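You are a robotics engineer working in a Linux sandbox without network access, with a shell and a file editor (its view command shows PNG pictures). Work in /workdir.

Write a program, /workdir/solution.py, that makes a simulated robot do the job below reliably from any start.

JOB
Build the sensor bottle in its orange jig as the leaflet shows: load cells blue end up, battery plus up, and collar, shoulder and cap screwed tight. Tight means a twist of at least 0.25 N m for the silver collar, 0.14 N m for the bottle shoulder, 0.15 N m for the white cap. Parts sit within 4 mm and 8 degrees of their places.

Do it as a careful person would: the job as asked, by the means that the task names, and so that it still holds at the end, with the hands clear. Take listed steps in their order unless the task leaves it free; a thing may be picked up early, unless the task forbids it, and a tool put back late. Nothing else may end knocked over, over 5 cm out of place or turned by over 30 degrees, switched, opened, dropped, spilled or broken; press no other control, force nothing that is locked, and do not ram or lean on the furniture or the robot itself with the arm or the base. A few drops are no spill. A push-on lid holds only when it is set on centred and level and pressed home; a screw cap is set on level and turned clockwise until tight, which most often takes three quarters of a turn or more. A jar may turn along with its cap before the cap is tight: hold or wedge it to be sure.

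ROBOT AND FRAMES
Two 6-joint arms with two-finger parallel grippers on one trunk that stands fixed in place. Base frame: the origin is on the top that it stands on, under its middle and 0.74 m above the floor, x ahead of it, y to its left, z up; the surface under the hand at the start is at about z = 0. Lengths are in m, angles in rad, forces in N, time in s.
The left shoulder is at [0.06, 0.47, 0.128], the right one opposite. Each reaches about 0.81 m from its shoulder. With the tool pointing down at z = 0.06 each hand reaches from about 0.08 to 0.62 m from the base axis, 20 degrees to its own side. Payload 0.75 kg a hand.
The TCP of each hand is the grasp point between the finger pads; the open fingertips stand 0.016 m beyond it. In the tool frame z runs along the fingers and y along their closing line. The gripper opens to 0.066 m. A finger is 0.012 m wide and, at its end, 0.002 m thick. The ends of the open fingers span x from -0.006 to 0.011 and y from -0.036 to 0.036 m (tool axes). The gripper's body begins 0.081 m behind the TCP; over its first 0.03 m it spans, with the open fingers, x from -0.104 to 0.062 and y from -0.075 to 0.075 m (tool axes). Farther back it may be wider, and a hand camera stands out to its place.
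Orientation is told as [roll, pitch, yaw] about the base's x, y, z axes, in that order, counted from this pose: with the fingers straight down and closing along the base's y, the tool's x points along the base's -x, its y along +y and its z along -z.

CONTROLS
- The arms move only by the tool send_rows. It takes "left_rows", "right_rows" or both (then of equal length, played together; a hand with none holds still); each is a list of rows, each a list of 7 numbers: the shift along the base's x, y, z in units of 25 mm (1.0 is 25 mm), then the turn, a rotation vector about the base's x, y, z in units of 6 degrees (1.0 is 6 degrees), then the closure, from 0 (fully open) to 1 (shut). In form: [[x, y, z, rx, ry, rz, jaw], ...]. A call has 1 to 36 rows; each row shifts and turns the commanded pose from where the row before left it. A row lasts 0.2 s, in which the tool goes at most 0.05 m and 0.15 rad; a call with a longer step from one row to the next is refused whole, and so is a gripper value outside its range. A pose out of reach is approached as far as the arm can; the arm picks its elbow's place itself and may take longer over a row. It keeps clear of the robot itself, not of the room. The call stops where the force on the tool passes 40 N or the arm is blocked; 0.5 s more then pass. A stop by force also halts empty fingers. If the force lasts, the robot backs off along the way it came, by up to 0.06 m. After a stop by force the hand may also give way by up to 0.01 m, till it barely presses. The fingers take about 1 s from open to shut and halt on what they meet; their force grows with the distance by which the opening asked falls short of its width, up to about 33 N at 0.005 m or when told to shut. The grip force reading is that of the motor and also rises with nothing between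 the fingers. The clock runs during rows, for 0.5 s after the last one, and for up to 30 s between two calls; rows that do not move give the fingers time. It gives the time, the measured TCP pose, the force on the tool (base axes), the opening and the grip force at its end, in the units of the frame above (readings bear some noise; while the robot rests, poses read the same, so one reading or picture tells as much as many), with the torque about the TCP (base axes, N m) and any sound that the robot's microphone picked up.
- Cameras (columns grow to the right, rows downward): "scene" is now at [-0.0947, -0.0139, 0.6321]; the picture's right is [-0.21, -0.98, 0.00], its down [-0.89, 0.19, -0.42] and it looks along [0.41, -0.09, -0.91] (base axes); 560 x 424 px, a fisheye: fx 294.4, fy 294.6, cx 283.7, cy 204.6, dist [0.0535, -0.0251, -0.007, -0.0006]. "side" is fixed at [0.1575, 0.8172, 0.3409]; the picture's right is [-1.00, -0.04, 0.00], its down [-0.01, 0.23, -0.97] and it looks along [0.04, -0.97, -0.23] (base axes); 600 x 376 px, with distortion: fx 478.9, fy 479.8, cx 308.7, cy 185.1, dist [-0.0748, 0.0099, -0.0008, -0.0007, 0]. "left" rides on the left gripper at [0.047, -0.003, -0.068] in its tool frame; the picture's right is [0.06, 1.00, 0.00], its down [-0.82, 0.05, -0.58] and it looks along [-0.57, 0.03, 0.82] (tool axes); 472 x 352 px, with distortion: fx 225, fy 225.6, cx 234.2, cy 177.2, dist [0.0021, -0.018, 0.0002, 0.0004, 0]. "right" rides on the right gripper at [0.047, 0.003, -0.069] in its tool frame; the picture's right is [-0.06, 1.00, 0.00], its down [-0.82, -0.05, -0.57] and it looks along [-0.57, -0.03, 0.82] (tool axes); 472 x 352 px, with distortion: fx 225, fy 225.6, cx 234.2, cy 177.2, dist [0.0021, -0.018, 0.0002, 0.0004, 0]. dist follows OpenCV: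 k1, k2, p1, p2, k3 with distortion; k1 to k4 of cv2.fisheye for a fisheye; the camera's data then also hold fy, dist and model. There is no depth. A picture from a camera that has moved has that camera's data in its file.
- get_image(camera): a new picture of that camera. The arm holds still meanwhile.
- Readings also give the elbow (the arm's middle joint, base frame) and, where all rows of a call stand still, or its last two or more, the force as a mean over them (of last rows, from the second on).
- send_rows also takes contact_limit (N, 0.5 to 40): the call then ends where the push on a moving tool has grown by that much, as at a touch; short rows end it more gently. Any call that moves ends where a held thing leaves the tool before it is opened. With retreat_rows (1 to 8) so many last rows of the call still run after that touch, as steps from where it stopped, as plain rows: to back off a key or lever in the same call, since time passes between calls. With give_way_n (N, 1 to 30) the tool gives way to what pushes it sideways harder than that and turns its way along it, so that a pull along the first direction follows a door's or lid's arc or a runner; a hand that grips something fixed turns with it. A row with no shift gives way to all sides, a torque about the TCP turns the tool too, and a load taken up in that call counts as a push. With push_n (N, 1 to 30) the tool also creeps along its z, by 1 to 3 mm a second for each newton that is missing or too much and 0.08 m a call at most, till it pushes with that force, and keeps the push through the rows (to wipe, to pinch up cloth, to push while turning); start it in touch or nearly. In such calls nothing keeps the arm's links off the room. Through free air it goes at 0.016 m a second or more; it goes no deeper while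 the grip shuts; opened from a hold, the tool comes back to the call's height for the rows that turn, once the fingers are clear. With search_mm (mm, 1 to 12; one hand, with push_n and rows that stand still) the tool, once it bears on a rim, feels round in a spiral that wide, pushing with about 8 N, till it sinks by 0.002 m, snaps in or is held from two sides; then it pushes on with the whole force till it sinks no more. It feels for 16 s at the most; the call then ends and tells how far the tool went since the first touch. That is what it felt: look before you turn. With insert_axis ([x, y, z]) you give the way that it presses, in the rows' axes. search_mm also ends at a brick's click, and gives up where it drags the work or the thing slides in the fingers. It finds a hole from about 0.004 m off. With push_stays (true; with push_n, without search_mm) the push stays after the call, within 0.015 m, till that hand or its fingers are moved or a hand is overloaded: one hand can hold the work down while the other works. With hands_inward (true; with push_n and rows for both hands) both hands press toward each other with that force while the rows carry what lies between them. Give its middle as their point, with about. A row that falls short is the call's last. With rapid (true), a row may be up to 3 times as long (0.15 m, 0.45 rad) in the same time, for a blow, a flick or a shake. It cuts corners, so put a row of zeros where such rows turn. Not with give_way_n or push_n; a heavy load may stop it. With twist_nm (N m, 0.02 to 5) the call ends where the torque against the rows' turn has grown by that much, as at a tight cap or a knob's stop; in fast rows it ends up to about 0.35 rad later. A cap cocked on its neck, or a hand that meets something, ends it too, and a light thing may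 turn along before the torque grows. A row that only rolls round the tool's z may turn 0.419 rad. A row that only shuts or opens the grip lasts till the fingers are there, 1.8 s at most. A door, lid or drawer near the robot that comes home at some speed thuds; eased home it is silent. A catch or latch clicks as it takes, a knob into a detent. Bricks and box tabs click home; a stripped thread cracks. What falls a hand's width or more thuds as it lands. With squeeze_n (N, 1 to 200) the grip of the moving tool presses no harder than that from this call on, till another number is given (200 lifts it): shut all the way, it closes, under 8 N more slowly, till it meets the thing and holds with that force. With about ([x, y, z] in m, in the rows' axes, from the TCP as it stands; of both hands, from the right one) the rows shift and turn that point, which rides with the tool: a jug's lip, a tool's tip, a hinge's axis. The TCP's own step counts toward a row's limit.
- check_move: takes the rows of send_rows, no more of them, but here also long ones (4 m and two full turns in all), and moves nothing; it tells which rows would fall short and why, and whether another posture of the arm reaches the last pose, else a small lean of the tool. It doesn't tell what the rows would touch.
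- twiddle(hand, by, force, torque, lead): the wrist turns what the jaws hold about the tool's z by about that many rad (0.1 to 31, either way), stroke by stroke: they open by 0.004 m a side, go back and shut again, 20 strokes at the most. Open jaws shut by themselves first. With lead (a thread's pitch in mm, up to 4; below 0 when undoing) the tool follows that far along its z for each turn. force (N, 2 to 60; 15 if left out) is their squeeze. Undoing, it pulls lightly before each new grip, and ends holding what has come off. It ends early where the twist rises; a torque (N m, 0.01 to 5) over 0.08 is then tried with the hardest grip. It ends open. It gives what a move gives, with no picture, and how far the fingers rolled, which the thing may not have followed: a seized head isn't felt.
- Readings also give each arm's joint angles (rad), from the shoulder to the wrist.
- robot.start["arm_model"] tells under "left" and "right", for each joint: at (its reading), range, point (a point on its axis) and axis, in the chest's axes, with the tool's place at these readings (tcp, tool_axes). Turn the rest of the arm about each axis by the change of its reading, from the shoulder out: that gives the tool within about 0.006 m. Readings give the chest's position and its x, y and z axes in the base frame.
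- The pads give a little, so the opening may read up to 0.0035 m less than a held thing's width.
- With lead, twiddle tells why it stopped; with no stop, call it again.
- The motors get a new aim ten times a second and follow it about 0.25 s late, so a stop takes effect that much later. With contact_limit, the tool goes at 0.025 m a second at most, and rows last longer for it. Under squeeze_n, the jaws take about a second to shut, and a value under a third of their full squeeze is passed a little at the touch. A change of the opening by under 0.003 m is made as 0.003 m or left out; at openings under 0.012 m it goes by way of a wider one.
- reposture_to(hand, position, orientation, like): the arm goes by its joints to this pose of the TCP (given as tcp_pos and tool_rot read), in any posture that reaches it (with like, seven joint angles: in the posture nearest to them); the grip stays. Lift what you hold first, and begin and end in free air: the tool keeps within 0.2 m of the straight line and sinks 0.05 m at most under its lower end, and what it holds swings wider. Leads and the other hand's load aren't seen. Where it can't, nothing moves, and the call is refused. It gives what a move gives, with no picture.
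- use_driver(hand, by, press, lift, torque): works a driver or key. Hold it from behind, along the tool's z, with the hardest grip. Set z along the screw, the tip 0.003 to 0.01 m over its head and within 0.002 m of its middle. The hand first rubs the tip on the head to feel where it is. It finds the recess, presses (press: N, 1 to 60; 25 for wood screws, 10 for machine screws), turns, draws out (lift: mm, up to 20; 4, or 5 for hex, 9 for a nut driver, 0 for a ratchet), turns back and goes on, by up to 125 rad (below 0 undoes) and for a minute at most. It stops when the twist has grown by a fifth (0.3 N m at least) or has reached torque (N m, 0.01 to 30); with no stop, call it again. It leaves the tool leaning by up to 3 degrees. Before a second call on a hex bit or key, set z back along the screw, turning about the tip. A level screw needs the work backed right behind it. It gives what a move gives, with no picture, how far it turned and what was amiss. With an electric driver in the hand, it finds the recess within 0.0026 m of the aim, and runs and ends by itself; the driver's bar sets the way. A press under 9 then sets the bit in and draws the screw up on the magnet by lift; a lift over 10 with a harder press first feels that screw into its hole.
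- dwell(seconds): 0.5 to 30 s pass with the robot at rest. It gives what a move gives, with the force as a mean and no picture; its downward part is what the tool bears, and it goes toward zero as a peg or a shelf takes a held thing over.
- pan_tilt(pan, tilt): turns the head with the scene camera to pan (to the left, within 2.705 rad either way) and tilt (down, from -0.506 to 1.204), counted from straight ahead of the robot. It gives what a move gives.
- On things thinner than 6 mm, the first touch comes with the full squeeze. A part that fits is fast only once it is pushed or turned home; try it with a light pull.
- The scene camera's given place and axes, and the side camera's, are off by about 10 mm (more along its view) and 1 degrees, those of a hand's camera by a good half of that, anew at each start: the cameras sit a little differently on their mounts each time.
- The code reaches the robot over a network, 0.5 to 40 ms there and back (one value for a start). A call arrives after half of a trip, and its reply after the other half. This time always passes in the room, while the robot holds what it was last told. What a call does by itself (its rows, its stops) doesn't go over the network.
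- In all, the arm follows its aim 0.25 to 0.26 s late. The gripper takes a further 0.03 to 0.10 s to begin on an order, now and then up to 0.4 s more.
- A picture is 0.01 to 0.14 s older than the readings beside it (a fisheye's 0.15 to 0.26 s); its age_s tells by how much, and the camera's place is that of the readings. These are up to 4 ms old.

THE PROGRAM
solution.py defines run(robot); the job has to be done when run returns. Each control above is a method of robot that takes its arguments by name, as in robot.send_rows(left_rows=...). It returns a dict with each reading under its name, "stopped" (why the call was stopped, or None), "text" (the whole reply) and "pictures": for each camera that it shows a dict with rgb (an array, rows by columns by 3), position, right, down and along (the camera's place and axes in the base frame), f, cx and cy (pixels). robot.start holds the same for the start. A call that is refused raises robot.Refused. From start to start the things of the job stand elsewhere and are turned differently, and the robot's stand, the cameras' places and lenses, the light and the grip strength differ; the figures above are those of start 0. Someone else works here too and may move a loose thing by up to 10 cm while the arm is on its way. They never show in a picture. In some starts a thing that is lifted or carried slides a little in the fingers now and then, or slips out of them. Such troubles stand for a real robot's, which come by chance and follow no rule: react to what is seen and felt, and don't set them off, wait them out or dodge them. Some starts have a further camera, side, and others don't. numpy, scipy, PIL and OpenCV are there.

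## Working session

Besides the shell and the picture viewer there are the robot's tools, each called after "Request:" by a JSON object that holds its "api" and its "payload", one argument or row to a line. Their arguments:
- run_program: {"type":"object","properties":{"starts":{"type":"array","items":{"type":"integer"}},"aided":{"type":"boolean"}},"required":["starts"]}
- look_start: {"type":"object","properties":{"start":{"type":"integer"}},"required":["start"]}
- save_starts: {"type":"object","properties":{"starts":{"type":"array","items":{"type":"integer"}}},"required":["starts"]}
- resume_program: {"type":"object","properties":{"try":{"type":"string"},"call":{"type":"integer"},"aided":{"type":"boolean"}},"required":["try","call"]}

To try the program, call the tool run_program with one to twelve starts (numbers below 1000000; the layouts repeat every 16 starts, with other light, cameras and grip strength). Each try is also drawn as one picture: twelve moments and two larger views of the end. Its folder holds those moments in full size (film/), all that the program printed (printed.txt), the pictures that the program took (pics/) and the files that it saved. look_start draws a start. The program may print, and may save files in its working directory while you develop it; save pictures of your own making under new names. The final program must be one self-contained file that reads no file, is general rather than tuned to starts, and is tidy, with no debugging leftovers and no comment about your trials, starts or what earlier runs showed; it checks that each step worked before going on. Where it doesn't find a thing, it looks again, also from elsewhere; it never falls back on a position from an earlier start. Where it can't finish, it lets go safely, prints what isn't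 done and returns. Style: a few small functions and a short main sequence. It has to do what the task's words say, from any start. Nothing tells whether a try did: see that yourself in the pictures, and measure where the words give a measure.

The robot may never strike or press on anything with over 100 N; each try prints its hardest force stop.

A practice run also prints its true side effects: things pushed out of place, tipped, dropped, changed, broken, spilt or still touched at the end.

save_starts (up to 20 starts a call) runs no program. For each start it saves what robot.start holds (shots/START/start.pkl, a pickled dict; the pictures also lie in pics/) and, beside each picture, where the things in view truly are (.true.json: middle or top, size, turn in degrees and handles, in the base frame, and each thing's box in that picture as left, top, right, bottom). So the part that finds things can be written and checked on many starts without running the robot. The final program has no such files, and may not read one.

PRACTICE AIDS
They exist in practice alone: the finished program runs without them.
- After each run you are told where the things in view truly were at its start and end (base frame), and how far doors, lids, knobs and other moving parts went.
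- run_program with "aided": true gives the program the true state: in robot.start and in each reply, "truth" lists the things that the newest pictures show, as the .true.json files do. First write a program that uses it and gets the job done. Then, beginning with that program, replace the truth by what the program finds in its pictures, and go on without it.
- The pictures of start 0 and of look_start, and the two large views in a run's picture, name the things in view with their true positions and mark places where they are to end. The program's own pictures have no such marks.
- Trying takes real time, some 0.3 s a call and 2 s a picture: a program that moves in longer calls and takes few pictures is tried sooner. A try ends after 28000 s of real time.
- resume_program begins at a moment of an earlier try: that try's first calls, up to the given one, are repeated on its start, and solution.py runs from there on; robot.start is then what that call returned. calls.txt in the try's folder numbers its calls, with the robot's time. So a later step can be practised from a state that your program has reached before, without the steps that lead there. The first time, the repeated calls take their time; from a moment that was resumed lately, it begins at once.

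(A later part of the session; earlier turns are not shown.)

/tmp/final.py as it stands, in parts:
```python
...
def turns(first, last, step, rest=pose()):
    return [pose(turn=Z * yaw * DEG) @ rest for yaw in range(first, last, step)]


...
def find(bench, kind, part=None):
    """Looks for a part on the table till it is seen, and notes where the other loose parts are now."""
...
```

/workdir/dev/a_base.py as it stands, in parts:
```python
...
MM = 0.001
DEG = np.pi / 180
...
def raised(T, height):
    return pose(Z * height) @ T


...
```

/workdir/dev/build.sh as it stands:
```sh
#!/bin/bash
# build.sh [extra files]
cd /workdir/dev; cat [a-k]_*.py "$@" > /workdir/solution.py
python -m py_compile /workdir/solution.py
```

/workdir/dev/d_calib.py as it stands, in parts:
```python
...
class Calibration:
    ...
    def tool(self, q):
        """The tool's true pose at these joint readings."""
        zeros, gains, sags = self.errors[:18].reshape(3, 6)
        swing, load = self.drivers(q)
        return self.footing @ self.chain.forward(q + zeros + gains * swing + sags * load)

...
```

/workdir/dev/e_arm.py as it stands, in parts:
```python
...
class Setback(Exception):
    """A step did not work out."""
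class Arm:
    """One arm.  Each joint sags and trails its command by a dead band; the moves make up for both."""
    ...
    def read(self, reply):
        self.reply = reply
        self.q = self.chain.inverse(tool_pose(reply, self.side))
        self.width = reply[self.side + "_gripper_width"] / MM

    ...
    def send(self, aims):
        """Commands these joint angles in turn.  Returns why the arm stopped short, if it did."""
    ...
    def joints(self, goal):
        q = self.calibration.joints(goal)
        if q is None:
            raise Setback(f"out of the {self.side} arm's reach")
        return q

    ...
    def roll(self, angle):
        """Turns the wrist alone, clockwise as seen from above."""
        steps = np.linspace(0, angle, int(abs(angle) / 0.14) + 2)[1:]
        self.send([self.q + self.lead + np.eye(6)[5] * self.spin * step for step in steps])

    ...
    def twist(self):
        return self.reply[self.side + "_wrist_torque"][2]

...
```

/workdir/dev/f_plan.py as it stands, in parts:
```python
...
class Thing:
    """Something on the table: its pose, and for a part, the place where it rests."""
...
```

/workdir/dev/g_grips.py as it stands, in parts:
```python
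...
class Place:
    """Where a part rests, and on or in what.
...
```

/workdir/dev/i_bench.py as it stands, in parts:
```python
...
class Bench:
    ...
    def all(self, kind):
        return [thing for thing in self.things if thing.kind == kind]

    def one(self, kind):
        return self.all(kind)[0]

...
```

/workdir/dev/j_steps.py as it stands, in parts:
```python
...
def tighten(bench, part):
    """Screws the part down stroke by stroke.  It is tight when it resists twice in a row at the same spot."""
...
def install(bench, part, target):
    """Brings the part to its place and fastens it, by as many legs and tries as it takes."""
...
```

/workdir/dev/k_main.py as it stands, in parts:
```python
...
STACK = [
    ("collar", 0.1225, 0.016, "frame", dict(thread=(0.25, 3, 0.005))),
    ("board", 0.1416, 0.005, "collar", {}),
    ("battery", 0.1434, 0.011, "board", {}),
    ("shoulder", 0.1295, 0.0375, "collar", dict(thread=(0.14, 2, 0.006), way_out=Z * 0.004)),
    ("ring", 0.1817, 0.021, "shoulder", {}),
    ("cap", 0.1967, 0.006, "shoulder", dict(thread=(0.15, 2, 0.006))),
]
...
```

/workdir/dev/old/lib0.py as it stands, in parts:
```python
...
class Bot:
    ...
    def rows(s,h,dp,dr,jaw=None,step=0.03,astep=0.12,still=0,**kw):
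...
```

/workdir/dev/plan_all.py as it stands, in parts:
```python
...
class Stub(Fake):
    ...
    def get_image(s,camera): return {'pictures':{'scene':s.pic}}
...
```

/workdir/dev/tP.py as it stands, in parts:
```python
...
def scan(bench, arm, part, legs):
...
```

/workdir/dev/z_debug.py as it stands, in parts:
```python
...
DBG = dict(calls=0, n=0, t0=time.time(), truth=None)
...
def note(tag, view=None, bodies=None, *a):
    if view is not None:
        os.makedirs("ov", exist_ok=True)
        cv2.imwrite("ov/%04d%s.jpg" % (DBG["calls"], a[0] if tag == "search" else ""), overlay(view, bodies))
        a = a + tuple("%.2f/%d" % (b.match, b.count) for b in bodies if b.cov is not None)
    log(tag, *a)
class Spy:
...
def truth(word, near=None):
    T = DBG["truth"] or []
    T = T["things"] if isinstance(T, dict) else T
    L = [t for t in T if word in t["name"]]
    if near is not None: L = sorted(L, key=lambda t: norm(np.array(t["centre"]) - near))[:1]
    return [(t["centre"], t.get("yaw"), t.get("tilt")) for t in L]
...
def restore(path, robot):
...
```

Request:
{"api": "resume_program", "payload": {
  "try": "078_start107",
  "call": 755,
  "aided": true
}}

```text
start 107: the program ran to its end; ended at 1062 s after 276 calls; force stops 0; side effects: none; picture: runs/089_start107/film.png
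truly, at the start (base frame, m): load cell middle [0.225, 0.277, 0.038], turned 0.0 degrees; black grip pad middle [0.281, 0.277, 0.051], turned 180.0 degrees; load cell middle [0.225, 0.222, 0.038], turned 0.0 degrees; black grip pad middle [0.281, 0.222, 0.051], turned 180.0 degrees; load cell middle [0.225, 0.167, 0.038], turned 0.0 degrees; black grip pad middle [0.281, 0.167, 0.051], turned 180.0 degrees; load cell middle [0.225, 0.112, 0.038], turned 0.0 degrees; black grip pad middle [0.281, 0.112, 0.051], turned 180.0 degrees; brass weight middle [0.32, -0.125, 0.062], turned -90.0 degrees; purple sensor board middle [0.329, -0.352, 0.007], turned -30.0 degrees; yellow battery middle [0.419, -0.192, 0.011], turned -85.0 degrees; teal light ring middle [0.308, -0.27, 0.005], turned 10.0 degrees; silver collar middle [0.389, -0.056, 0.015], turned -80.0 degrees; bottle shoulder middle [0.154, -0.055, 0.025], turned 12.0 degrees; white cap middle [0.233, -0.416, 0.009], turned -82.0 degrees; bottle frame middle [0.255, -0.02, 0.066], turned -90.0 degrees
truly, at the end (base frame, m): black grip pad middle [0.28, -0.02, 0.072], turned 0.0 degrees; black grip pad middle [0.255, 0.006, 0.072], turned 88.0 degrees; black grip pad middle [0.229, -0.02, 0.072], turned 179.0 degrees; black grip pad middle [0.255, -0.045, 0.072], turned -90.0 degrees; purple sensor board middle [0.329, -0.352, 0.007], turned -30.0 degrees; yellow battery middle [0.419, -0.192, 0.011], turned -85.0 degrees; teal light ring middle [0.308, -0.27, 0.005], turned 10.0 degrees; silver collar middle [0.255, -0.02, 0.131], turned -177.0 degrees; bottle shoulder middle [0.154, -0.055, 0.025], turned 12.0 degrees; white cap middle [0.233, -0.416, 0.009], turned -82.0 degrees; bottle frame middle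 [0.255, -0.02, 0.066], turned -90.0 degrees; bottle leaflet middle [0.552, -0.069, 0.133], turned -90.0 degrees; parts bin middle [0.56, 0.51, 0.063], turned -87.0 degrees
to 1120 push 10 F13 : 14 11 12 8/1043 16 9 14 9/1055 14 11 10 13/1067 12 9 12 13/1079 11 14 11 14/1090 14 26 26 33/1100 27 24 16 13/1111 15 19 13 14/1123 c(131, 116, 147) f[66] p[(72, 27, 118), (72, 27, 117), (72, 27, 117), (72, 27, 118)] w[]
to 1035 push 10 F15 : 14 12 15 13/1109 15 16 18 18/1094 17 18 12 11/1078 11 15 12 15/1062 14 15 14 17/1046 14 13 17/1034 c(132, 117, 146) f[66] p[(72, 27, 117), (72, 27, 117), (72, 27, 117), (72, 27, 117)] w[]
to 1120 push 25 F29 : 6 5 7 5/1050 8 6 7 8/1066 6 11 10 11/1082 9 9 12 18/1098 13 12 15 10/1114 12 14/1122 c(132, 116, 147) f[66] p[(72, 27, 118), (72, 26, 117), (72, 27, 118), (73, 28, 118)] w[]
to 1035 push 25 F28 : 18 23 16 17/1107 16 21 16 20/1091 13 17 19 22/1075 24 21 18 21/1059 17 23 21 23/1043 18 20/1035 c(132, 117, 147) f[66] p[(73, 27, 118), (72, 27, 117), (72, 27, 117), (72, 27, 117)] w[]
   free 1035 c(132, 117, 146) f[66] p[(72, 27, 117), (72, 27, 117), (72, 27, 117), (72, 27, 117)] w[] [(1.0, 0), (89.0, 0), (180.0, 0), (-90.0, 0)]
to 1150 push 3 F9 : 10 12 6 10/1044 13 11 8 14/1056 15 10 11 11/1067 15 8 11 10/1079 8 16 15 18/1091 18 22 17 22/1101 21 16 13 14/1112 14 14 11 13/1124 14 16 10 11/1136 17 16 19 19/1148 16/1151 c(131, 116, 147) f[66] p[(72, 27, 118), (72, 27, 117), (72, 27, 117), (72, 27, 118)] w[]
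   free 1151 c(131, 117, 146) f[66] p[(72, 27, 117), (72, 27, 117), (72, 27, 117), (72, 27, 117)] w[] [(0.0, 0), (87.0, 0), (178.0, 0), (-91.0, 0)]
to 1215 push 25 F30 : 10 15 14 16/1167 10 9 13 17/1183 11 19 92/1192 c(131, 116, 146) f[66] p[(72, 27, 117), (72, 27, 117), (72, 26, 117), (72, 27, 117)] w[]
   free 1191 c(131, 117, 146) f[66] p[(72, 27, 117), (72, 27, 117), (72, 27, 117), (72, 27, 117)] w[] [(0.0, 0), (88.0, 0), (179.0, 0), (-90.0, 0)]
```

```bash
cd /workdir; sed -e 's#^STATE=.*#STATE="/workdir/runs/053_start107/state_32.pkl"; KIND="collar"; NEAR=None#' dev/tP.py | head -n -4 > dev/tQ.py; cat >> dev/tQ.py <<'E'
def plan(bench, arm, part):
    scan(bench, arm, part, [(1200, 5, 4)])
E
cat dev/old/base078.py dev/tQ.py > solution.py; python -m py_compile solution.py; tail -5 solution.py
```

```text
    arm.lead = np.zeros(6)
    let_go(arm, Place(part.T, 0))
    free(arm)
def plan(bench, arm, part):
    scan(bench, arm, part, [(1200, 5, 4)])
```

Request:
{"api": "resume_program", "payload": {
  "try": "053_start107",
  "call": 32,
  "aided": true
}}

```text
start 107: the program ran to its end; ended at 342 s after 241 calls; force stops 0; side effects: none; picture: runs/090_start107/film.png
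truly, at the start (base frame, m): load cell middle [0.225, 0.277, 0.038], turned 0.0 degrees; black grip pad middle [0.281, 0.277, 0.051], turned 180.0 degrees; load cell middle [0.225, 0.222, 0.038], turned 0.0 degrees; black grip pad middle [0.281, 0.222, 0.051], turned 180.0 degrees; load cell middle [0.225, 0.167, 0.038], turned 0.0 degrees; black grip pad middle [0.281, 0.167, 0.051], turned 180.0 degrees; load cell middle [0.225, 0.112, 0.038], turned 0.0 degrees; black grip pad middle [0.281, 0.112, 0.051], turned 180.0 degrees; brass weight middle [0.32, -0.125, 0.062], turned -90.0 degrees; purple sensor board middle [0.329, -0.352, 0.007], turned -30.0 degrees; yellow battery middle [0.419, -0.192, 0.011], turned -85.0 degrees; teal light ring middle [0.308, -0.27, 0.005], turned 10.0 degrees; silver collar middle [0.389, -0.056, 0.015], turned -80.0 degrees; bottle shoulder middle [0.154, -0.055, 0.025], turned 12.0 degrees; white cap middle [0.233, -0.416, 0.009], turned -82.0 degrees; bottle frame middle [0.255, -0.02, 0.066], turned -90.0 degrees
truly, at the end (base frame, m): load cell middle [0.225, 0.277, 0.038], turned 0.0 degrees; black grip pad middle [0.281, 0.277, 0.051], turned 180.0 degrees; load cell middle [0.225, 0.222, 0.038], turned 0.0 degrees; black grip pad middle [0.281, 0.222, 0.051], turned 180.0 degrees; load cell middle [0.225, 0.167, 0.038], turned 0.0 degrees; black grip pad middle [0.281, 0.167, 0.051], turned 180.0 degrees; load cell middle [0.225, 0.112, 0.038], turned 0.0 degrees; black grip pad middle [0.281, 0.112, 0.051], turned 180.0 degrees; brass weight middle [0.32, -0.125, 0.062], turned -90.0 degrees; purple sensor board middle [0.329, -0.352, 0.007], turned -30.0 degrees; yellow battery middle [0.419, -0.192, 0.011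], turned -85.0 degrees; teal light ring middle [0.308, -0.27, 0.005], turned 10.0 degrees; silver collar middle [0.255, -0.02, 0.132], turned -80.0 degrees; bottle shoulder middle [0.154, -0.055, 0.025], turned 12.0 degrees; white cap middle [0.233, -0.416, 0.009], turned -82.0 degrees; bottle frame middle [0.255, -0.02, 0.066], turned -90.0 degrees
truly, parts that move: oscilloscope scale knob turns from 0 (shut) to 270 (open) degrees: 0 at the start, 0 to 0 on the way, 0 at the end
to 1020 press 4 : 8/978 10/999 12/1019 10/1039 | [(0.132, 0.117, 0.147)]
right checkpoint 226 {'collar': (-40.0, 1039.0)}
to 1200 push 5 F9 : 12 9 7 18/1055 22 27 33 32/1071 44 43 61/1081 57/1081 53/1081 26 30 49/1081 43 30 c(133, 115, 150) f[67] p[(51, 6, 96), (51, 6, 96), (51, 6, 96), (51, 6, 96)] w[-90.0]
   free 1079 c(132, 117, 146) f[66] p[(51, 6, 96), (51, 6, 96), (51, 6, 96), (51, 6, 96)] w[-90.0] [(180.0, 3), (180.0, 3), (180.0, 3), (180.0, 3)]
```

```bash
cd /workdir/dev; cp old/final_v3.py ../solution.py; cat tC.py; cat finalize.py; grep -n "class Place" -A14 g_grips.py; grep -n "def turn_stroke" -A52 j_steps.py; grep -n "def send" -A16 e_arm.py; grep -n "def roll" -A5 e_arm.py; grep -n '"collar", 0.1225' k_main.py; head -3 ../runs/082_start107/log.txt; tail -8 ../runs/082_start107/solution.py; grep checkpoint ../runs/081_*/log.txt | grep -E "pad|collar"; ls ../runs/081_start85/*.pkl
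```

```text
STACK = []
_slots = frame_slots
def frame_slots(frame):
    s = _slots(frame); s.pop("pad"); return s
def recover(bench, part):
    raise SystemExit
import glob, re, ast, collections, sys
text = "".join(open(f).read() for f in sorted(glob.glob("/workdir/dev/[a-k]_*.py")))
lines = [l for l in text.splitlines() if not l.rstrip().endswith("# dev") and not re.match(r"\s*note\(", l)]
text = "\n".join(lines) + "\n"
open(sys.argv[1] if len(sys.argv) > 1 else "/workdir/solution.py", "w").write(text)
tree = ast.parse(text)
stores, loads = collections.Counter(), collections.Counter()
for n in ast.walk(tree):
    if isinstance(n, ast.Name): (loads if isinstance(n.ctx, ast.Load) else stores)[n.id] += 1
    if isinstance(n, ast.Attribute): (loads if isinstance(n.ctx, ast.Load) else stores)[n.attr] += 1
    if isinstance(n, (ast.FunctionDef, ast.ClassDef)): stores[n.name] += 1
    if isinstance(n, ast.alias): stores[n.asname or n.name] += 1
print("never read:", [k for k in stores if not loads[k]])
for f in ast.walk(tree):
    if isinstance(f, ast.FunctionDef):
        st = {n.id for n in ast.walk(f) if isinstance(n, ast.Name) and isinstance(n.ctx, ast.Store)} | {a.arg for a in f.args.args}
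        ld = {n.id for n in ast.walk(f) if isinstance(n, ast.Name) and isinstance(n.ctx, ast.Load)}
        if st - ld - {"_", "self"}: print("unused in", f.name, st - ld - {"_"})
print(len(lines), "lines; long:", [(i + 1, len(l)) for i, l in enumerate(lines) if len(l) > 120])
print("longest:", sorted(((f.end_lineno - f.lineno + 1, f.name) for f in ast.walk(tree) if isinstance(f, ast.FunctionDef)), reverse=True)[:8])
print([w for w in ("truth", "log(", "checkpoint", "Spy", "DBG", "open(", "pickle", "describe") if w in text])
46:class Place:
47-    """Where a part rests, and on or in what.
48-
49-    The part has to rise by the depth to come free, hovers a margin above that, and comes and goes by
50-    way of the gate.  It is let go the drop above its rest.  On a thread, it needs the twist to be tight.
51-    """
52-
53-    def __init__(self, T, depth=0.025, holder=None, way_out=Z * 0.012, drop=0, margin=0.008, thread=(0, 0, 0)):
54-        self.T, self.depth, self.holder, self.drop = T, depth, holder, drop
55-        self.twist, self.turns, self.sink = thread
56-        self.release, self.hover = raised(T, drop), raised(T, depth + margin)
57-        self.gate = pose(way_out) @ self.hover
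58-
59-
60-def best_grasp(space, place, grip):
187:def turn_stroke(arm, place):
188-    """Leans lightly on the held part and turns it clockwise, till the wrist is at its end or the part
189-    resists with well over the needed twist.  Returns whether it has resisted.
190-
191-    The median of all its twist readings is the friction of wrist and thread.
192-    """
193-    part, extra = arm.held, [0, 0]
194-    arm.send([arm.lead + arm.joints(raised(arm.tool, -4 * MM))])
195-    while arm.spin * (arm.q[5] + arm.lead[5]) < 2.75:
196-        before = arm.q[5]
197-        gently = len(extra) < 4 or extra[-1] > 0.05 or part.turns > place.turns - 0.1
198-        arm.roll(2 * DEG if gently else 10 * DEG)
199-        feel_hold(arm)
200-        part.turns += arm.spin * (arm.q[5] - before) / (2 * np.pi)
201-        part.twists.append(arm.twist)
202-        extra.append(arm.twist - np.median([0.12] * 5 + part.twists))
203-        if min(extra[-2:]) > place.twist + 0.07 or extra[-1] > place.twist + 0.2:
204-            return True
205-    return False
206-
207-
208-def grip_afresh(bench, arm, part):
209-    """Winds the wrist back, and takes a centred grip on the part where it sits."""
210-    q = arm.joints(raised(part.T, 0.02) @ part.grip.grasps[0])
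211-    bench.travel(arm, np.r_[q[:5], -2.7 * arm.spin])
212-    spot(bench, arm, part, SEATED, 6)
213-    part.T = pose(part.T[:3, 3])
214-    pinch(arm, part, pose(turn=Z * angle_about(Z, Y, arm.tool[:3, 1])) @ part.grip.grasps[0])
215-
216-
217-def tighten(bench, part):
218-    """Screws the part down stroke by stroke.  It is tight when it resists twice in a row at the same spot."""
219-    place, part.grip, resists, tight = part.place, GRIPS[part.kind][0], False, False
220-    eases = {space.arm: best_grasp(space, place, part.grip) for space in Planner(bench, part).spaces}
221-    arm = min(eases, key=lambda arm: eases[arm][0] + 0.3 * bench.parked(arm))
222-    bench.park(bench.other(arm))
223-    arm.grip(part.grip.gape)
224-    while not tight:
225-        if part.turns > place.turns + 4:
226-            raise Setback(f"the {part.kind} does not get tight")
227-        grip_afresh(bench, arm, part)
228-        n = len(part.twists)  # dev
229-        before, resisted = part.turns, resists
230-        resists = turn_stroke(arm, place)
231-        tight = resisted and resists and part.turns - before < 0.07
232-        note("stroke", None, None, part.kind, "%.3f" % part.turns, " ".join("%d" % (t * 100) for t in part.twists[n:]))
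233-        let_go(arm, Place(part.T, 0))
234-        part.T = raised(place.T, -place.sink * min(part.turns / place.turns, 1))
235-    note("TIGHT", None, None, part.kind, "turns", part.turns, truth(part.kind), truth("frame"))
236-    if part.turns < 0.7 * place.turns:
237-        raise Setback(f"the {part.kind} jams on its thread")
238-
239-
44:    def send(self, aims):
45-        """Commands these joint angles in turn.  Returns why the arm stopped short, if it did."""
46-        rows = []
47-        for a, b in pairwise(self.command(aim) for aim in [self.q + self.lead, *aims]):
48-            step = gap(a, b) / self.ROW
49-            count = int(max(norm(step[:3]) / 1.95, norm(step[3:]) / 1.4)) + 1
50-            rows += [[*(step / count), self.jaw]] * count
51-        for i in range(0, len(rows), 36):
52-            self.call(self.robot.send_rows, **{self.side + "_rows": rows[i:i + 36]})
53-            if self.reply["stopped"] or "out of reach" in self.reply["text"]:
54-                self.lead = np.zeros(6)
55-                return self.reply["stopped"] or "out of reach"
56-        self.lead = aims[-1] - self.q
57-        return None
58-
59-    def reposture(self, q):
60-        """Goes to these joint angles by the joints, however the elbow is bent now."""
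136:    def roll(self, angle):
137-        """Turns the wrist alone, clockwise as seen from above."""
138-        steps = np.linspace(0, angle, int(abs(angle) / 0.14) + 2)[1:]
139-        self.send([self.q + self.lead + np.eye(6)[5] * self.spin * step for step in steps])
140-
141-    @property
16:    ("collar", 0.1225, 0.016, "frame", dict(thread=(0.25, 3, 0.005))),
 757 spot collar [[ 0.3  0.9 -2.4] mm [-0.3  0.2  0. ] deg] 0.95/373
 758    step h 15.1 drop 6.0 sunk 7.9 pressing -9.8 fz 1.5
 759    step h 13.1 drop 5.3 sunk 1.9 pressing -6.8 fz 3.0
        let_go(arm, Place(part.T, 0))
    sweep(bench, arm, part, 1042, 3, 0, 0.65, 4)
    regrip(bench, arm, part, -2)
    arm.call(arm.robot.send_rows, **{arm.side + "_rows": [[0, 0, 0, 0, 0, -1.5, 1]] * 14}, twist_nm=0.25)
    print("fast", arm.reply["stopped"], arm.twist, yaw_of(arm, KIND))
    arm.lead = np.zeros(6)
    let_go(arm, Place(part.T, 0))
    sweep(bench, arm, part, 1042, 3, 0, 0.65, 3)
../runs/081_start36/log.txt: 356 === checkpoint pad real 601 s
../runs/081_start36/log.txt: 449 === checkpoint pad real 734 s
../runs/081_start36/log.txt: 508 === checkpoint pad real 825 s
../runs/081_start36/log.txt: 559 === checkpoint pad real 897 s
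../runs/081_start36/log.txt: 972 === checkpoint collar real 1493 s
../runs/081_start75/log.txt: 347 === checkpoint pad real 570 s
../runs/081_start75/log.txt: 520 === checkpoint pad real 813 s
../runs/081_start75/log.txt: 563 === checkpoint pad real 879 s
../runs/081_start75/log.txt: 606 === checkpoint pad real 937 s
../runs/081_start75/log.txt: 965 === checkpoint collar real 1465 s
../runs/081_start83/log.txt: 350 === checkpoint pad real 575 s
../runs/081_start83/log.txt: 404 === checkpoint pad real 662 s
../runs/081_start83/log.txt: 458 === checkpoint pad real 749 s
../runs/081_start83/log.txt: 502 === checkpoint pad real 821 s
../runs/081_start83/log.txt: 873 === checkpoint collar real 1401 s
../runs/081_start85/log.txt: 400 === checkpoint pad real 638 s
../runs/081_start85/log.txt: 457 === checkpoint pad real 735 s
../runs/081_start85/log.txt: 510 === checkpoint pad real 807 s
../runs/081_start85/log.txt: 548 === checkpoint pad real 867 s
../runs/081_start85/log.txt: 953 === checkpoint collar real 1491 s
../runs/081_start85/state_1017.pkl
../runs/081_start85/state_1072.pkl
../runs/081_start85/state_1404.pkl
../runs/081_start85/state_1470.pkl
../runs/081_start85/state_1749.pkl
../runs/081_start85/state_199.pkl
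../runs/081_start85/state_246.pkl
../runs/081_start85/state_284.pkl
../runs/081_start85/state_31.pkl
../runs/081_start85/state_349.pkl
../runs/081_start85/state_400.pkl
../runs/081_start85/state_457.pkl
../runs/081_start85/state_510.pkl
../runs/081_start85/state_548.pkl
../runs/081_start85/state_94.pkl
../runs/081_start85/state_953.pkl
```

```bash
cd /workdir/dev; mkdir -p old/v3src; cp [a-k]_*.py old/v3src/; python - <<'E'
import re
def sub(f, a, b):
    s = open(f).read(); assert s.count(a) == 1, (f, a, s.count(a)); open(f, "w").write(s.replace(a, b))
sub("e_arm.py", "def send(self, aims):", "def send(self, aims, **options):")
sub("e_arm.py", '''**{self.side + "_rows": rows[i:i + 36]})''', '''**{self.side + "_rows": rows[i:i + 36]}, **options)''')
sub("e_arm.py", '''    def roll(self, angle):
        """Turns the wrist alone, clockwise as seen from above."""
        steps = np.linspace(0, angle, int(abs(angle) / 0.14) + 2)[1:]
        self.send([self.q + self.lead + np.eye(6)[5] * self.spin * step for step in steps])
''', '''    def roll(self, angle, push=0):
        """Turns the wrist alone, clockwise as seen from above, pressing down with so many newtons."""
        steps = np.linspace(0, angle, int(abs(angle) / 0.14) + 2)[0 if push else 1:]
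        options = dict(push_n=push, push_stays=True) if push else {}
        self.send([self.q + self.lead + np.eye(6)[5] * self.spin * step for step in steps], **options)
''')
sub("g_grips.py", '''    way of the gate.  It is let go the drop above its rest.  On a thread, it needs the twist to be tight.
''', '''    way of the gate.  It is let go the drop above its rest.  On a thread, it needs the twist to be tight;
    where it rubs on the parts under it, a push keeps it from sticking short of the thread's end.
''')
sub("g_grips.py", "margin=0.008, thread=(0, 0, 0)):", "margin=0.008, thread=(0, 0, 0, 0)):")
sub("g_grips.py", "self.twist, self.turns, self.sink = thread", "self.twist, self.turns, self.sink, self.push = thread")
sub("j_steps.py", '''        before = arm.q[5]
        gently = len(extra) < 4 or extra[-1] > 0.05 or part.turns > place.turns - 0.1
        arm.roll(2 * DEG if gently else 10 * DEG)
''', '''        before, nearly_home = arm.q[5], part.turns > place.turns - 0.1
        gently = nearly_home or len(extra) < 4 or extra[-1] > 0.05
        arm.roll(2 * DEG if gently else 10 * DEG, place.push * nearly_home)
''')
sub("j_steps.py", '''        part.twists.append(arm.twist)
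        extra.append(arm.twist - np.median([0.12] * 5 + part.twists))
''', '''        part.twists.append(arm.twist)
        extra.append(net_twist(part))
''')
sub("j_steps.py", '''def turn_stroke(arm, place):
    """Leans lightly on the held part and turns it clockwise, till the wrist is at its end or the part
    resists with well over the needed twist.  Returns whether it has resisted.

    The median of all its twist readings is the friction of wrist and thread.
    """
''', '''def net_twist(part):
    """The last twist on the part, less the friction of wrist and thread, which is the median twist."""
    return part.twists[-1] - np.median([0.12] * 5 + part.twists)


def turn_stroke(arm, place):
    """Leans on the held part and turns it clockwise, till the wrist is at its end or the part resists
    with well over the needed twist.  Returns whether it has resisted.
    """
''')
sub("j_steps.py", '''        raise Setback(f"the {part.kind} jams on its thread")
''', '''        raise Setback(f"the {part.kind} jams on its thread")
    print(f"The {part.kind} is tight: {net_twist(part):.2f} N m after {part.turns:.2f} turns.")
''')
sub("k_main.py", "thread=(0.25, 3, 0.005)", "thread=(0.25, 3, 0.005, 18)")
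sub("k_main.py", "thread=(0.14, 2, 0.006)", "thread=(0.14, 2, 0.006, 0)")
sub("k_main.py", "thread=(0.15, 2, 0.006)", "thread=(0.15, 2, 0.006, 0)")
E
cat > tT.py <<'E'

def run(robot):
    robot = Spy(robot)
    bench = restore("/workdir/runs/078_start107/state_755.pkl", robot)
    frame, part = bench.one("frame"), bench.one("collar")
    for t in bench.things:
        for k, v in Thing(t.kind, t.T).__dict__.items(): t.__dict__.setdefault(k, v)
    kind, height, depth, holder, extras = STACK[0]
    part.place = Place(raised(frame.T, height), depth, frame, **extras)
    part.turns, part.twists = 1034 / 360, [0.12] * 90
    tighten(bench, part)
    robot.get_image(camera="scene")
    print(truth("collar"), truth("frame"), truth("pad"))
    kind, height, depth, holder, extras = STACK[1]
    install(bench, find(bench, kind, *bench.all(kind)), Place(raised(frame.T, height), depth, part, **extras))
    print(open("log.txt").read()[-100:])
E
grep -n "class Thing" -A12 f_plan.py; ./build.sh z_debug.py tT.py; python finalize.py /tmp/v4.py
```

```text
5:class Thing:
6-    """Something on the table: its pose, and for a part, the place where it rests."""
7-
8-    def __init__(self, kind, T, place=None):
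9-        self.kind, self.T, self.place, self.mesh = kind, T, place, mesh_of(kind)
10-        self.grip = self.grasp = self.in_hand = None
11-        self.last_places, self.mishaps, self.twists, self.turns = [place], [], [], 0
12-
13-    @property
14-    def cloud(self):
15-        return apply(self.T, cloud_of(self.kind, SPACING.get(self.kind, 2.5)))
16-
17-
never read: ['run', '__init__', '_']
1681 lines; long: []
longest: [(32, 'outline'), (30, 'lower'), (26, 'candidates'), (24, 'best_grasp'), (20, 'slide_into_place'), (20, 'route'), (20, 'refine'), (19, 'tighten')]
['log(']
```

Request:
{"api": "resume_program", "payload": {
  "try": "078_start107",
  "call": 755,
  "aided": true
}}

```text
start 107: the program ran to its end; ended at 1057 s after 188 calls; force stops 0; side effects: none; picture: runs/091_start107/film.png
truly, at the start (base frame, m): load cell middle [0.225, 0.277, 0.038], turned 0.0 degrees; black grip pad middle [0.281, 0.277, 0.051], turned 180.0 degrees; load cell middle [0.225, 0.222, 0.038], turned 0.0 degrees; black grip pad middle [0.281, 0.222, 0.051], turned 180.0 degrees; load cell middle [0.225, 0.167, 0.038], turned 0.0 degrees; black grip pad middle [0.281, 0.167, 0.051], turned 180.0 degrees; load cell middle [0.225, 0.112, 0.038], turned 0.0 degrees; black grip pad middle [0.281, 0.112, 0.051], turned 180.0 degrees; brass weight middle [0.32, -0.125, 0.062], turned -90.0 degrees; purple sensor board middle [0.329, -0.352, 0.007], turned -30.0 degrees; yellow battery middle [0.419, -0.192, 0.011], turned -85.0 degrees; teal light ring middle [0.308, -0.27, 0.005], turned 10.0 degrees; silver collar middle [0.389, -0.056, 0.015], turned -80.0 degrees; bottle shoulder middle [0.154, -0.055, 0.025], turned 12.0 degrees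; white cap middle [0.233, -0.416, 0.009], turned -82.0 degrees; bottle frame middle [0.255, -0.02, 0.066], turned -90.0 degrees
truly, at the end (base frame, m): black grip pad middle [0.281, -0.021, 0.072], turned -3.0 degrees; black grip pad middle [0.255, 0.005, 0.072], turned 88.0 degrees; black grip pad middle [0.229, -0.02, 0.072], turned 178.0 degrees; black grip pad middle [0.255, -0.046, 0.072], turned -91.0 degrees; purple sensor board middle [0.255, -0.021, 0.147], turned 15.0 degrees; yellow battery middle [0.419, -0.192, 0.011], turned -85.0 degrees; teal light ring middle [0.308, -0.27, 0.005], turned 10.0 degrees; silver collar middle [0.255, -0.02, 0.131], turned -178.0 degrees; bottle shoulder middle [0.154, -0.055, 0.025], turned 12.0 degrees; white cap middle [0.233, -0.416, 0.009], turned -82.0 degrees; oscilloscope scale knob middle [0.509, -0.545, 0.115], turned to 0.0 degrees (shut 0.0, open 270.0); oscilloscope time knob middle [0.503, -0.586, 0.115], turned to 0.0 degrees (shut 0.0, open 270.0); bottle frame middle [0.255, -0.02, 0.066], turned -91.0 degrees; oscilloscope level knob middle [0.506, -0.565, 0.072], turned to 0.0 degrees (shut 0.0, open 270.0); oscilloscope middle [0.595, -0.471, 0.08], turned -98.0 degrees; bottle leaflet middle [0.552, -0.069, 0.133], turned -90.0 degrees
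truly, parts that move: oscilloscope scale knob turns from 0 (shut) to 270 (open) degrees: 0 at the start, 0 to 0 on the way, 0 at the end; oscilloscope time knob turns from 0 (shut) to 270 (open) degrees: 0 at the start, 0 to 0 on the way, 0 at the end; oscilloscope level knob turns from 0 (shut) to 270 (open) degrees: 0 at the start, 0 to 0 on the way, 0 at the end; oscilloscope power button slides from 0 (shut) to 2 (open) mm: -0 at the start, -0 to -0 on the way, -0 at the end
The collar is tight: 0.51 N m after 3.41 turns.
[([0.255, -0.02, 0.131], -178.0, 0)] [([0.255, -0.02, 0.066], -91.0, 0)] [([0.281, -0.021, 0.072], -3.0, 0), ([0.255, 0.005, 0.072], 88.0, 0), ([0.229, -0.019, 0.072], 179.0, 0), ([0.254, -0.046, 0.072], -91.0, 0)]
0.255, -0.021, 0.147], 15.0, 0)]
 943 spot board [[ 0.2 -1.2 -0.6] mm [-1.4  1.9 -5.3] deg] 0.72/72
```

```bash
cd /workdir; grep -v "step h\|still pressing" runs/091_start107/log.txt | cut -c1-420 | head -40
```

```text
 758 spot collar [[ 0.8  0.5 -0.5] mm [-0.6 -0.1  0. ] deg] 0.97/366
 767 lowered [[-0.4  0.7 -0.1] mm [-0.1 -0.2 -0.1] deg]
 768 gripped 51.30
 852 stroke collar 3.352 10 10 14 8 13 12 9 13 9 11 12 12 8 10 9 16 11 8 12 14 12 9 8 11 12 11 14 18 15 17 11 12 17 10 9 17 11 17 15 14 11 16 11 11 14 13 13 19 13 16 13 12 14 13 14 12 14 17 18 13 17 19 17 14 15 19 19 15 13 14 14 12 15 11 16 15 15 17 14 33 40 50 66
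 863 spot collar [[-0.2 -1.   1. ] mm [-0.7 -0.4 -0. ] deg] 0.96/371
 872 lowered [[-0.  -0.4  0.8] mm [-0.1 -0.1  0.2] deg]
 873 gripped 51.00
 885 stroke collar 3.409 28 12 30 12 14 27 28 39 44 6 63
 890 EXTRA send_rows right hand out of reach, approached as far as the arm can row 1 (row 1: the arm can't take that pose from this posture; short by 0.0 m and 0.052 rad)
 893 TIGHT collar turns 3.41 [([0.255, -0.02, 0.131], -178.0, 0)] [([0.255, -0.02, 0.066], -90.0, 0)]
 899 overview [[ -9.   -7.8 -16.5] mm [0.1 0.4 0.3] deg] 0.79/488
 899 search shoulder 4.81 [120.4 -74.6  37.9] 0.85/58
 899 search battery 1.67 [ 418.7 -191.6    0. ] 0.64/17
 899 search ring 4.98 [ 306.3 -267.9   -0. ] 1.00/42
 899 search cap 1.81 [ 230.6 -413.3   -0. ] 0.56/17
 899 search board 5.09 [ 327.1 -350.5   -0. ] 1.00/39
 899 plan board 1.05 right w31 t0 -> direct
 902 spot board [[ 1.6 -3.7 -0.8] mm [-0.1  0.2 -0. ] deg] 1.00/192
 906 spot board [[-0.2  0.1  1.8] mm [ 0.2 -1.1  0. ] deg] 1.00/272
 914 lowered [[ 0.6 -0.6 -0.2] mm [-0.1  0.3  0. ] deg]
 915 gripped 29.30
 918 line_up board [[-0.8  0.4 -0.3] mm [-0.1 -0.3 -0.4] deg] collar [[-0.1 -0.2  0. ] mm [ 0.1 -0.  -0. ] deg] 0.95/257 1.00/99
 920 line_up board [[ 0.   0.3 -0.3] mm [0.6 0.  0. ] deg] collar [[-0.4 -0.2  0.4] mm [-0.3 -0.2 -0. ] deg] 0.80/222 0.94/240
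 925 mouth [[1.3 2.  6.3] mm [ 0.3  0.1 -0.1] deg]
 930 PECK board height -2.5 [[ 0.7  0.1 -2.5] mm [ 0.4 -0.2 -0.1] deg] [4.8, 10.7, 5.4]
 931 line_up board [[-0.  -0.1 -0.1] mm [ 0.5  0.  -0. ] deg] collar [[-0.3 -0.2 -0.9] mm [ 0.9  0.1 -0.1] deg] 0.63/190 1.00/288
 939 spot board [[ 0.  -1.4  4.6] mm [1.5 5.6 1.9] deg] 0.85/201
 939 PLACED board [[ 0.  -1.4  4.6] mm [1.5 5.6 1.9] deg] [([0.255, -0.021, 0.147], 15.0, 0)] [([0.255, -0.02, 0.066], -91.0, 0)]
 939 SETBACK the board is not seen in its place [([0.255, -0.021, 0.147], 15.0, 0)]
 943 spot board [[ 0.2 -1.2 -0.6] mm [-1.4  1.9 -5.3] deg] 0.72/72
```

```bash
cd /workdir/dev; cat > tT.py <<'E'

_call, WATCH = Arm.call, [False]
def call(self, control, **a):
    _call(self, control, **a)
    if WATCH[0]:
        rows = np.array(a.get(self.side + "_rows", [[0] * 7]))
        print("  %d tw %.2f fz %.0f q5 %.1f z %.1f  sent dz %.1f rz %.1f jaw %.1f %s" % (DBG["calls"], self.twist, self.reply[self.side + "_force"][2], self.spin * self.q[5] / DEG, self.tool[2, 3] / MM, rows[:, 2].sum() * 25, -rows[:, 5].sum() * 6, rows[-1, 6], "SHORT" if "out of reach" in self.reply["text"] else ""))
Arm.call = call
_let_go = let_go
def let_go(arm, place):
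    arm.robot.get_image(camera=arm.side)
    print("let go: tw %.2f fz %.0f q5 %.1f z %.1f lead %s" % (arm.twist, arm.reply[arm.side + "_force"][2], arm.spin * arm.q[5] / DEG, arm.tool[2, 3] / MM, np.round(arm.lead / DEG, 1)), truth("collar"))
    WATCH[0] = True
    _let_go(arm, place)
    WATCH[0] = False
    arm.robot.get_image(camera=arm.side)
    print("  free", truth("collar"), truth("frame"))
def run(robot):
    robot = Spy(robot)
    bench = restore("/workdir/runs/078_start107/state_755.pkl", robot)
    frame, part = bench.one("frame"), bench.one("collar")
    for t in bench.things:
        for k, v in Thing(t.kind, t.T).__dict__.items(): t.__dict__.setdefault(k, v)
    kind, height, depth, holder, extras = STACK[0]
    part.place = Place(raised(frame.T, height), depth, frame, **extras)
    part.turns, part.twists = 1034 / 360, [0.12] * 90
    tighten(bench, part)
    tighten(bench, part)
    print([l for l in open("log.txt") if "stroke" in l])
E
./build.sh z_debug.py tT.py
```

```text
(no output)
```

Request:
{"api": "resume_program", "payload": {
  "try": "078_start107",
  "call": 755,
  "aided": true
}}

```text
start 107: the program crashed; ended at 987 s after 137 calls; force stops 0; side effects: sb collar is still touched; picture: runs/092_start107/film.png
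truly, at the start (base frame, m): load cell middle [0.225, 0.277, 0.038], turned 0.0 degrees; black grip pad middle [0.281, 0.277, 0.051], turned 180.0 degrees; load cell middle [0.225, 0.222, 0.038], turned 0.0 degrees; black grip pad middle [0.281, 0.222, 0.051], turned 180.0 degrees; load cell middle [0.225, 0.167, 0.038], turned 0.0 degrees; black grip pad middle [0.281, 0.167, 0.051], turned 180.0 degrees; load cell middle [0.225, 0.112, 0.038], turned 0.0 degrees; black grip pad middle [0.281, 0.112, 0.051], turned 180.0 degrees; brass weight middle [0.32, -0.125, 0.062], turned -90.0 degrees; purple sensor board middle [0.329, -0.352, 0.007], turned -30.0 degrees; yellow battery middle [0.419, -0.192, 0.011], turned -85.0 degrees; teal light ring middle [0.308, -0.27, 0.005], turned 10.0 degrees; silver collar middle [0.389, -0.056, 0.015], turned -80.0 degrees; bottle shoulder middle [0.154, -0.055, 0.025], turned 12.0 degrees; white cap middle [0.233, -0.416, 0.009], turned -82.0 degrees; bottle frame middle [0.255, -0.02, 0.066], turned -90.0 degrees
truly, at the end (base frame, m): black grip pad middle [0.281, -0.022, 0.072], turned -3.0 degrees; black grip pad middle [0.256, 0.004, 0.072], turned 88.0 degrees; black grip pad middle [0.23, -0.02, 0.072], turned 178.0 degrees; black grip pad middle [0.254, -0.047, 0.071], turned -91.0 degrees; purple sensor board middle [0.329, -0.352, 0.007], turned -30.0 degrees; yellow battery middle [0.419, -0.192, 0.011], turned -85.0 degrees; teal light ring middle [0.308, -0.27, 0.005], turned 10.0 degrees; silver collar middle [0.255, -0.022, 0.131], turned -179.0 degrees; bottle shoulder middle [0.154, -0.055, 0.025], turned 12.0 degrees; white cap middle [0.233, -0.416, 0.009], turned -82.0 degrees; bottle frame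 middle [0.255, -0.021, 0.066], turned -91.0 degrees; bottle leaflet middle [0.552, -0.069, 0.133], turned -90.0 degrees; parts bin middle [0.56, 0.51, 0.063], turned -87.0 degrees
let go: tw 0.58 fz 22 q5 16.0 z 140.2 lead [-0.   1.3 -3.7  0.3  5.6  1.1] [([0.257, -0.02, 0.131], -179.0, 1)]
  854 tw -0.12 fz 35 q5 16.2 z 142.1  sent dz -8.9 rz -0.9 jaw 1.0 
  855 tw -0.09 fz 25 q5 16.2 z 140.2  sent dz -1.4 rz -0.4 jaw 1.0 
  856 tw -0.10 fz 24 q5 16.2 z 140.0  sent dz 0.6 rz -0.4 jaw 1.0 
  857 tw -0.11 fz 25 q5 15.8 z 139.9  sent dz 0.7 rz -0.1 jaw 1.0 
  858 tw -0.03 fz -0 q5 15.9 z 140.2  sent dz 0.0 rz -0.0 jaw 0.0 SHORT
  859 tw 0.04 fz -2 q5 16.0 z 118.5  sent dz 22.4 rz 0.1 jaw 0.0 
  860 tw -0.01 fz -5 q5 16.1 z 155.9  sent dz 42.0 rz -0.0 jaw 0.0 
  861 tw -0.07 fz -4 q5 16.1 z 161.6  sent dz 2.5 rz -0.2 jaw 0.0 
  free [([0.255, -0.02, 0.131], -178.0, 0)] [([0.255, -0.02, 0.066], -90.0, 0)]
Traceback (most recent call last):
  File "solution.py", line 1820, in run
    tighten(bench, part)
    ~~~~~~~^^^^^^^^^^^^^
  File "solution.py", line 1570, in tighten
    resists = turn_stroke(arm, place)
  File "solution.py", line 1539, in turn_stroke
    feel_hold(arm)
    ~~~~~~~~~^^^^^
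  File "solution.py", line 1390, in feel_hold
    raise Setback(f"the fingers do not hold the {arm.held.kind}")
<run_path>.Setback: the fingers do not hold the collar
```

```bash
cd /workdir/dev; grep -v "still pressing" ../runs/092_start107/log.txt | tail -14 | cut -c1-200; cp old/v3src/e_arm.py e_arm.py; python - <<'E'
def sub(f, a, b):
    s = open(f).read(); assert s.count(a) == 1, (f, a, s.count(a)); open(f, "w").write(s.replace(a, b))
sub("e_arm.py", '''    def roll(self, angle):
''', '''    def lean(self, force):
        """Leans down on what the hand holds: lightly, and then on till it presses by so many newtons more."""
        push = []
        while not push or push[-1] < push[0] + force and len(push) < 7:
            self.send([self.lead + self.joints(raised(self.tool, -4 * MM))])
            push.append(self.reply[self.side + "_force"][2])
            note("lean", None, None, push[-1], self.tool[2, 3] / MM)

    def roll(self, angle):
''')
sub("j_steps.py", '''    arm.send([arm.lead + arm.joints(raised(arm.tool, -4 * MM))])
''', '''    arm.lean(place.push * (part.turns > place.turns - 0.7))
''')
sub("j_steps.py", '''        before, nearly_home = arm.q[5], part.turns > place.turns - 0.1
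        gently = nearly_home or len(extra) < 4 or extra[-1] > 0.05
        arm.roll(2 * DEG if gently else 10 * DEG, place.push * nearly_home)
''', '''        before = arm.q[5]
        gently = len(extra) < 4 or extra[-1] > 0.05 or part.turns > place.turns - 0.1
        arm.roll(2 * DEG if gently else 10 * DEG)
''')
sub("k_main.py", "thread=(0.25, 3, 0.005, 18)", "thread=(0.25, 3, 0.005, 11)")
E
./build.sh z_debug.py tT.py; grep -n '"collar"' g_grips.py
```

```text
 769 gripped 51.00
 852 stroke collar 3.347 15 11 12 11 15 11 8 13 10 9 11 12 10 14 10 13 10 12 10 10 12 7 14 10 8 17 13 17 12 16 12 17 12 9 11 14 16 14 12 12 13 11 11 13 13 11 16 12 14 13 12 15 13 10 18 14 16 17 20 13 
 858 EXTRA send_rows right hand out of reach, approached as far as the arm can row 1 (row 1: the arm can't take that pose from this posture; short by 0.0 m and 0.087 rad)
 864 spot collar [[-0.1 -0.1  0.6] mm [0.2 0.5 0.1] deg] 0.88/382
 865    step h 14.9 drop 6.0 sunk 14.2 pressing -9.8 fz 3.1
 866    step h 10.6 drop 5.2 sunk 4.3 pressing -9.5 fz 1.8
 867    step h 6.8 drop 3.7 sunk 3.7 pressing -9.5 fz 2.2
 868    step h 4.9 drop 2.4 sunk 1.9 pressing -9.4 fz 1.0
 869    step h 3.3 drop 1.7 sunk 1.6 pressing -9.4 fz 1.7
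 870    step h 3.1 drop 1.1 sunk 0.2 pressing -8.5 fz 0.0
 871    step h 2.5 drop 1.1 sunk 0.6 pressing -8.1 fz 1.0
 872    step h 0.5 drop 0.9 sunk 1.9 pressing -8.1 fz 2.1
 872 lowered [[-0.3 -0.  -0.5] mm [ 0.   0.1 -0. ] deg]
 873 gripped 51.00
34:    "collar": [*grips(50, 66, 20, [(0, 1, 8), (15, 3, 8), (30, 3, 8), (45, 3, 8)])],
```

Request:
{"api": "resume_program", "payload": {
  "try": "078_start107",
  "call": 755,
  "aided": true
}}

```text
start 107: the program ran to its end; ended at 1009 s after 195 calls; force stops 0; side effects: none; picture: runs/093_start107/film.png
truly, at the start (base frame, m): load cell middle [0.225, 0.277, 0.038], turned 0.0 degrees; black grip pad middle [0.281, 0.277, 0.051], turned 180.0 degrees; load cell middle [0.225, 0.222, 0.038], turned 0.0 degrees; black grip pad middle [0.281, 0.222, 0.051], turned 180.0 degrees; load cell middle [0.225, 0.167, 0.038], turned 0.0 degrees; black grip pad middle [0.281, 0.167, 0.051], turned 180.0 degrees; load cell middle [0.225, 0.112, 0.038], turned 0.0 degrees; black grip pad middle [0.281, 0.112, 0.051], turned 180.0 degrees; brass weight middle [0.32, -0.125, 0.062], turned -90.0 degrees; purple sensor board middle [0.329, -0.352, 0.007], turned -30.0 degrees; yellow battery middle [0.419, -0.192, 0.011], turned -85.0 degrees; teal light ring middle [0.308, -0.27, 0.005], turned 10.0 degrees; silver collar middle [0.389, -0.056, 0.015], turned -80.0 degrees; bottle shoulder middle [0.154, -0.055, 0.025], turned 12.0 degrees; white cap middle [0.233, -0.416, 0.009], turned -82.0 degrees; bottle frame middle [0.255, -0.02, 0.066], turned -90.0 degrees
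truly, at the end (base frame, m): black grip pad middle [0.281, -0.021, 0.072], turned -3.0 degrees; black grip pad middle [0.256, 0.005, 0.072], turned 88.0 degrees; black grip pad middle [0.23, -0.02, 0.072], turned 178.0 degrees; black grip pad middle [0.254, -0.046, 0.072], turned -91.0 degrees; purple sensor board middle [0.329, -0.352, 0.007], turned -30.0 degrees; yellow battery middle [0.419, -0.192, 0.011], turned -85.0 degrees; teal light ring middle [0.308, -0.27, 0.005], turned 10.0 degrees; silver collar middle [0.255, -0.02, 0.131], turned 178.0 degrees; bottle shoulder middle [0.154, -0.055, 0.025], turned 12.0 degrees; white cap middle [0.233, -0.416, 0.009], turned -82.0 degrees; bottle frame middle [0.255, -0.02, 0.066], turned -91.0 degrees; bottle leaflet middle [0.552, -0.069, 0.133], turned -90.0 degrees; parts bin middle [0.56, 0.51, 0.063], turned -87.0 degrees
 0.0 
  870 tw 0.08 fz -4 q5 21.9 z 159.9  sent dz 5.9 rz -0.0 jaw 0.0 
  free [([0.255, -0.02, 0.131], 179.0, 0)] [([0.255, -0.02, 0.066], -90.0, 0)]
let go: tw 0.51 fz 14 q5 -151.6 z 139.3 lead [-0.2  1.1  1.8  0.5 -0.5  1.5] [([0.255, -0.02, 0.131], 178.0, 0)]
  897 tw -0.01 fz 4 q5 -151.5 z 139.3  sent dz 11.8 rz -1.3 jaw 1.0 
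  898 tw -0.03 fz 4 q5 -151.5 z 139.3  sent dz 0.5 rz -0.1 jaw 1.0 
  899 tw -0.03 fz 10 q5 -151.6 z 139.4  sent dz 0.5 rz -0.1 jaw 1.0 
  900 tw 0.08 fz 9 q5 -151.7 z 139.4  sent dz 0.4 rz -0.0 jaw 1.0 
  901 tw -0.02 fz 6 q5 -151.7 z 139.6  sent dz 0.0 rz -0.0 jaw 0.0 
  902 tw -0.04 fz -4 q5 -151.7 z 153.7  sent dz 22.7 rz 0.0 jaw 0.0 
  903 tw -0.06 fz -2 q5 -151.8 z 157.8  sent dz 5.9 rz -0.0 jaw 0.0 
  free [([0.255, -0.02, 0.131], 179.0, 0)] [([0.255, -0.02, 0.066], -91.0, 0)]
The collar is tight: 0.39 N m after 3.37 turns.
let go: tw 0.59 fz 15 q5 -152.4 z 139.5 lead [-0.1  1.4  1.2  0.2 -0.3  1.5] [([0.255, -0.02, 0.131], 178.0, 0)]
  922 tw 0.20 fz 4 q5 -152.4 z 139.5  sent dz 11.1 rz -1.2 jaw 1.0 
  923 tw 0.16 fz 5 q5 -152.5 z 139.6  sent dz 0.4 rz 0.1 jaw 1.0 
  924 tw 0.16 fz 4 q5 -152.5 z 139.6  sent dz 0.4 rz 0.1 jaw 1.0 
  925 tw 0.16 fz 6 q5 -152.5 z 139.6  sent dz 0.4 rz 0.1 jaw 1.0 
  926 tw 0.02 fz 3 q5 -152.2 z 139.8  sent dz 0.0 rz -0.0 jaw 0.0 
  927 tw 0.07 fz -4 q5 -152.3 z 154.9  sent dz 23.9 rz -0.0 jaw 0.0 
  928 tw 0.04 fz -4 q5 -152.3 z 158.3  sent dz 4.9 rz 0.1 jaw 0.0 
  free [([0.255, -0.02, 0.131], 179.0, 0)] [([0.255, -0.02, 0.066], -91.0, 0)]
let go: tw 0.56 fz 11 q5 -152.0 z 143.0 lead [ 0.1  1.1  1.6  0.3 -0.7  1.1] [([0.255, -0.02, 0.131], 178.0, 0)]
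  945 tw 0.40 fz 3 q5 -152.0 z 143.0  sent dz 10.6 rz -0.8 jaw 1.0 
  946 tw 0.33 fz -1 q5 -152.0 z 143.0  sent dz 0.5 rz 0.0 jaw 1.0 
  947 tw 0.30 fz 1 q5 -152.0 z 143.1  sent dz 0.5 rz 0.0 jaw 1.0 
  948 tw 0.02 fz -0 q5 -151.7 z 140.3  sent dz 0.0 rz -0.0 jaw 0.0 
  949 tw 0.01 fz -2 q5 -151.8 z 162.2  sent dz 25.4 rz 0.1 jaw 0.0 
  free [([0.255, -0.02, 0.131], 178.0, 0)] [([0.255, -0.02, 0.066], -91.0, 0)]
The collar is tight: 0.44 N m after 3.39 turns.
[' 862 stroke collar 3.363 14 12 10 10 11 8 17 12 10 13 10 11 9 11 14 14 13 13 12 12 11 11 10 11 14 14 19 22 24 16 15 19 22 21 22 15 18 16 15 15 15 15 10 15 16 20 16 16 14 15 15 14 15 13 16 15 16 18 18 14 12 15 14 17 17 15 16 15 16 19 15 14 14 15 15 18 17 15 14 14 17 43 35 55 76\n', ' 895 stroke collar 3.370 50 51\n', ' 920 stroke collar 3.378 54 59\n', ' 943 stroke collar 3.386 51 56\n']
```

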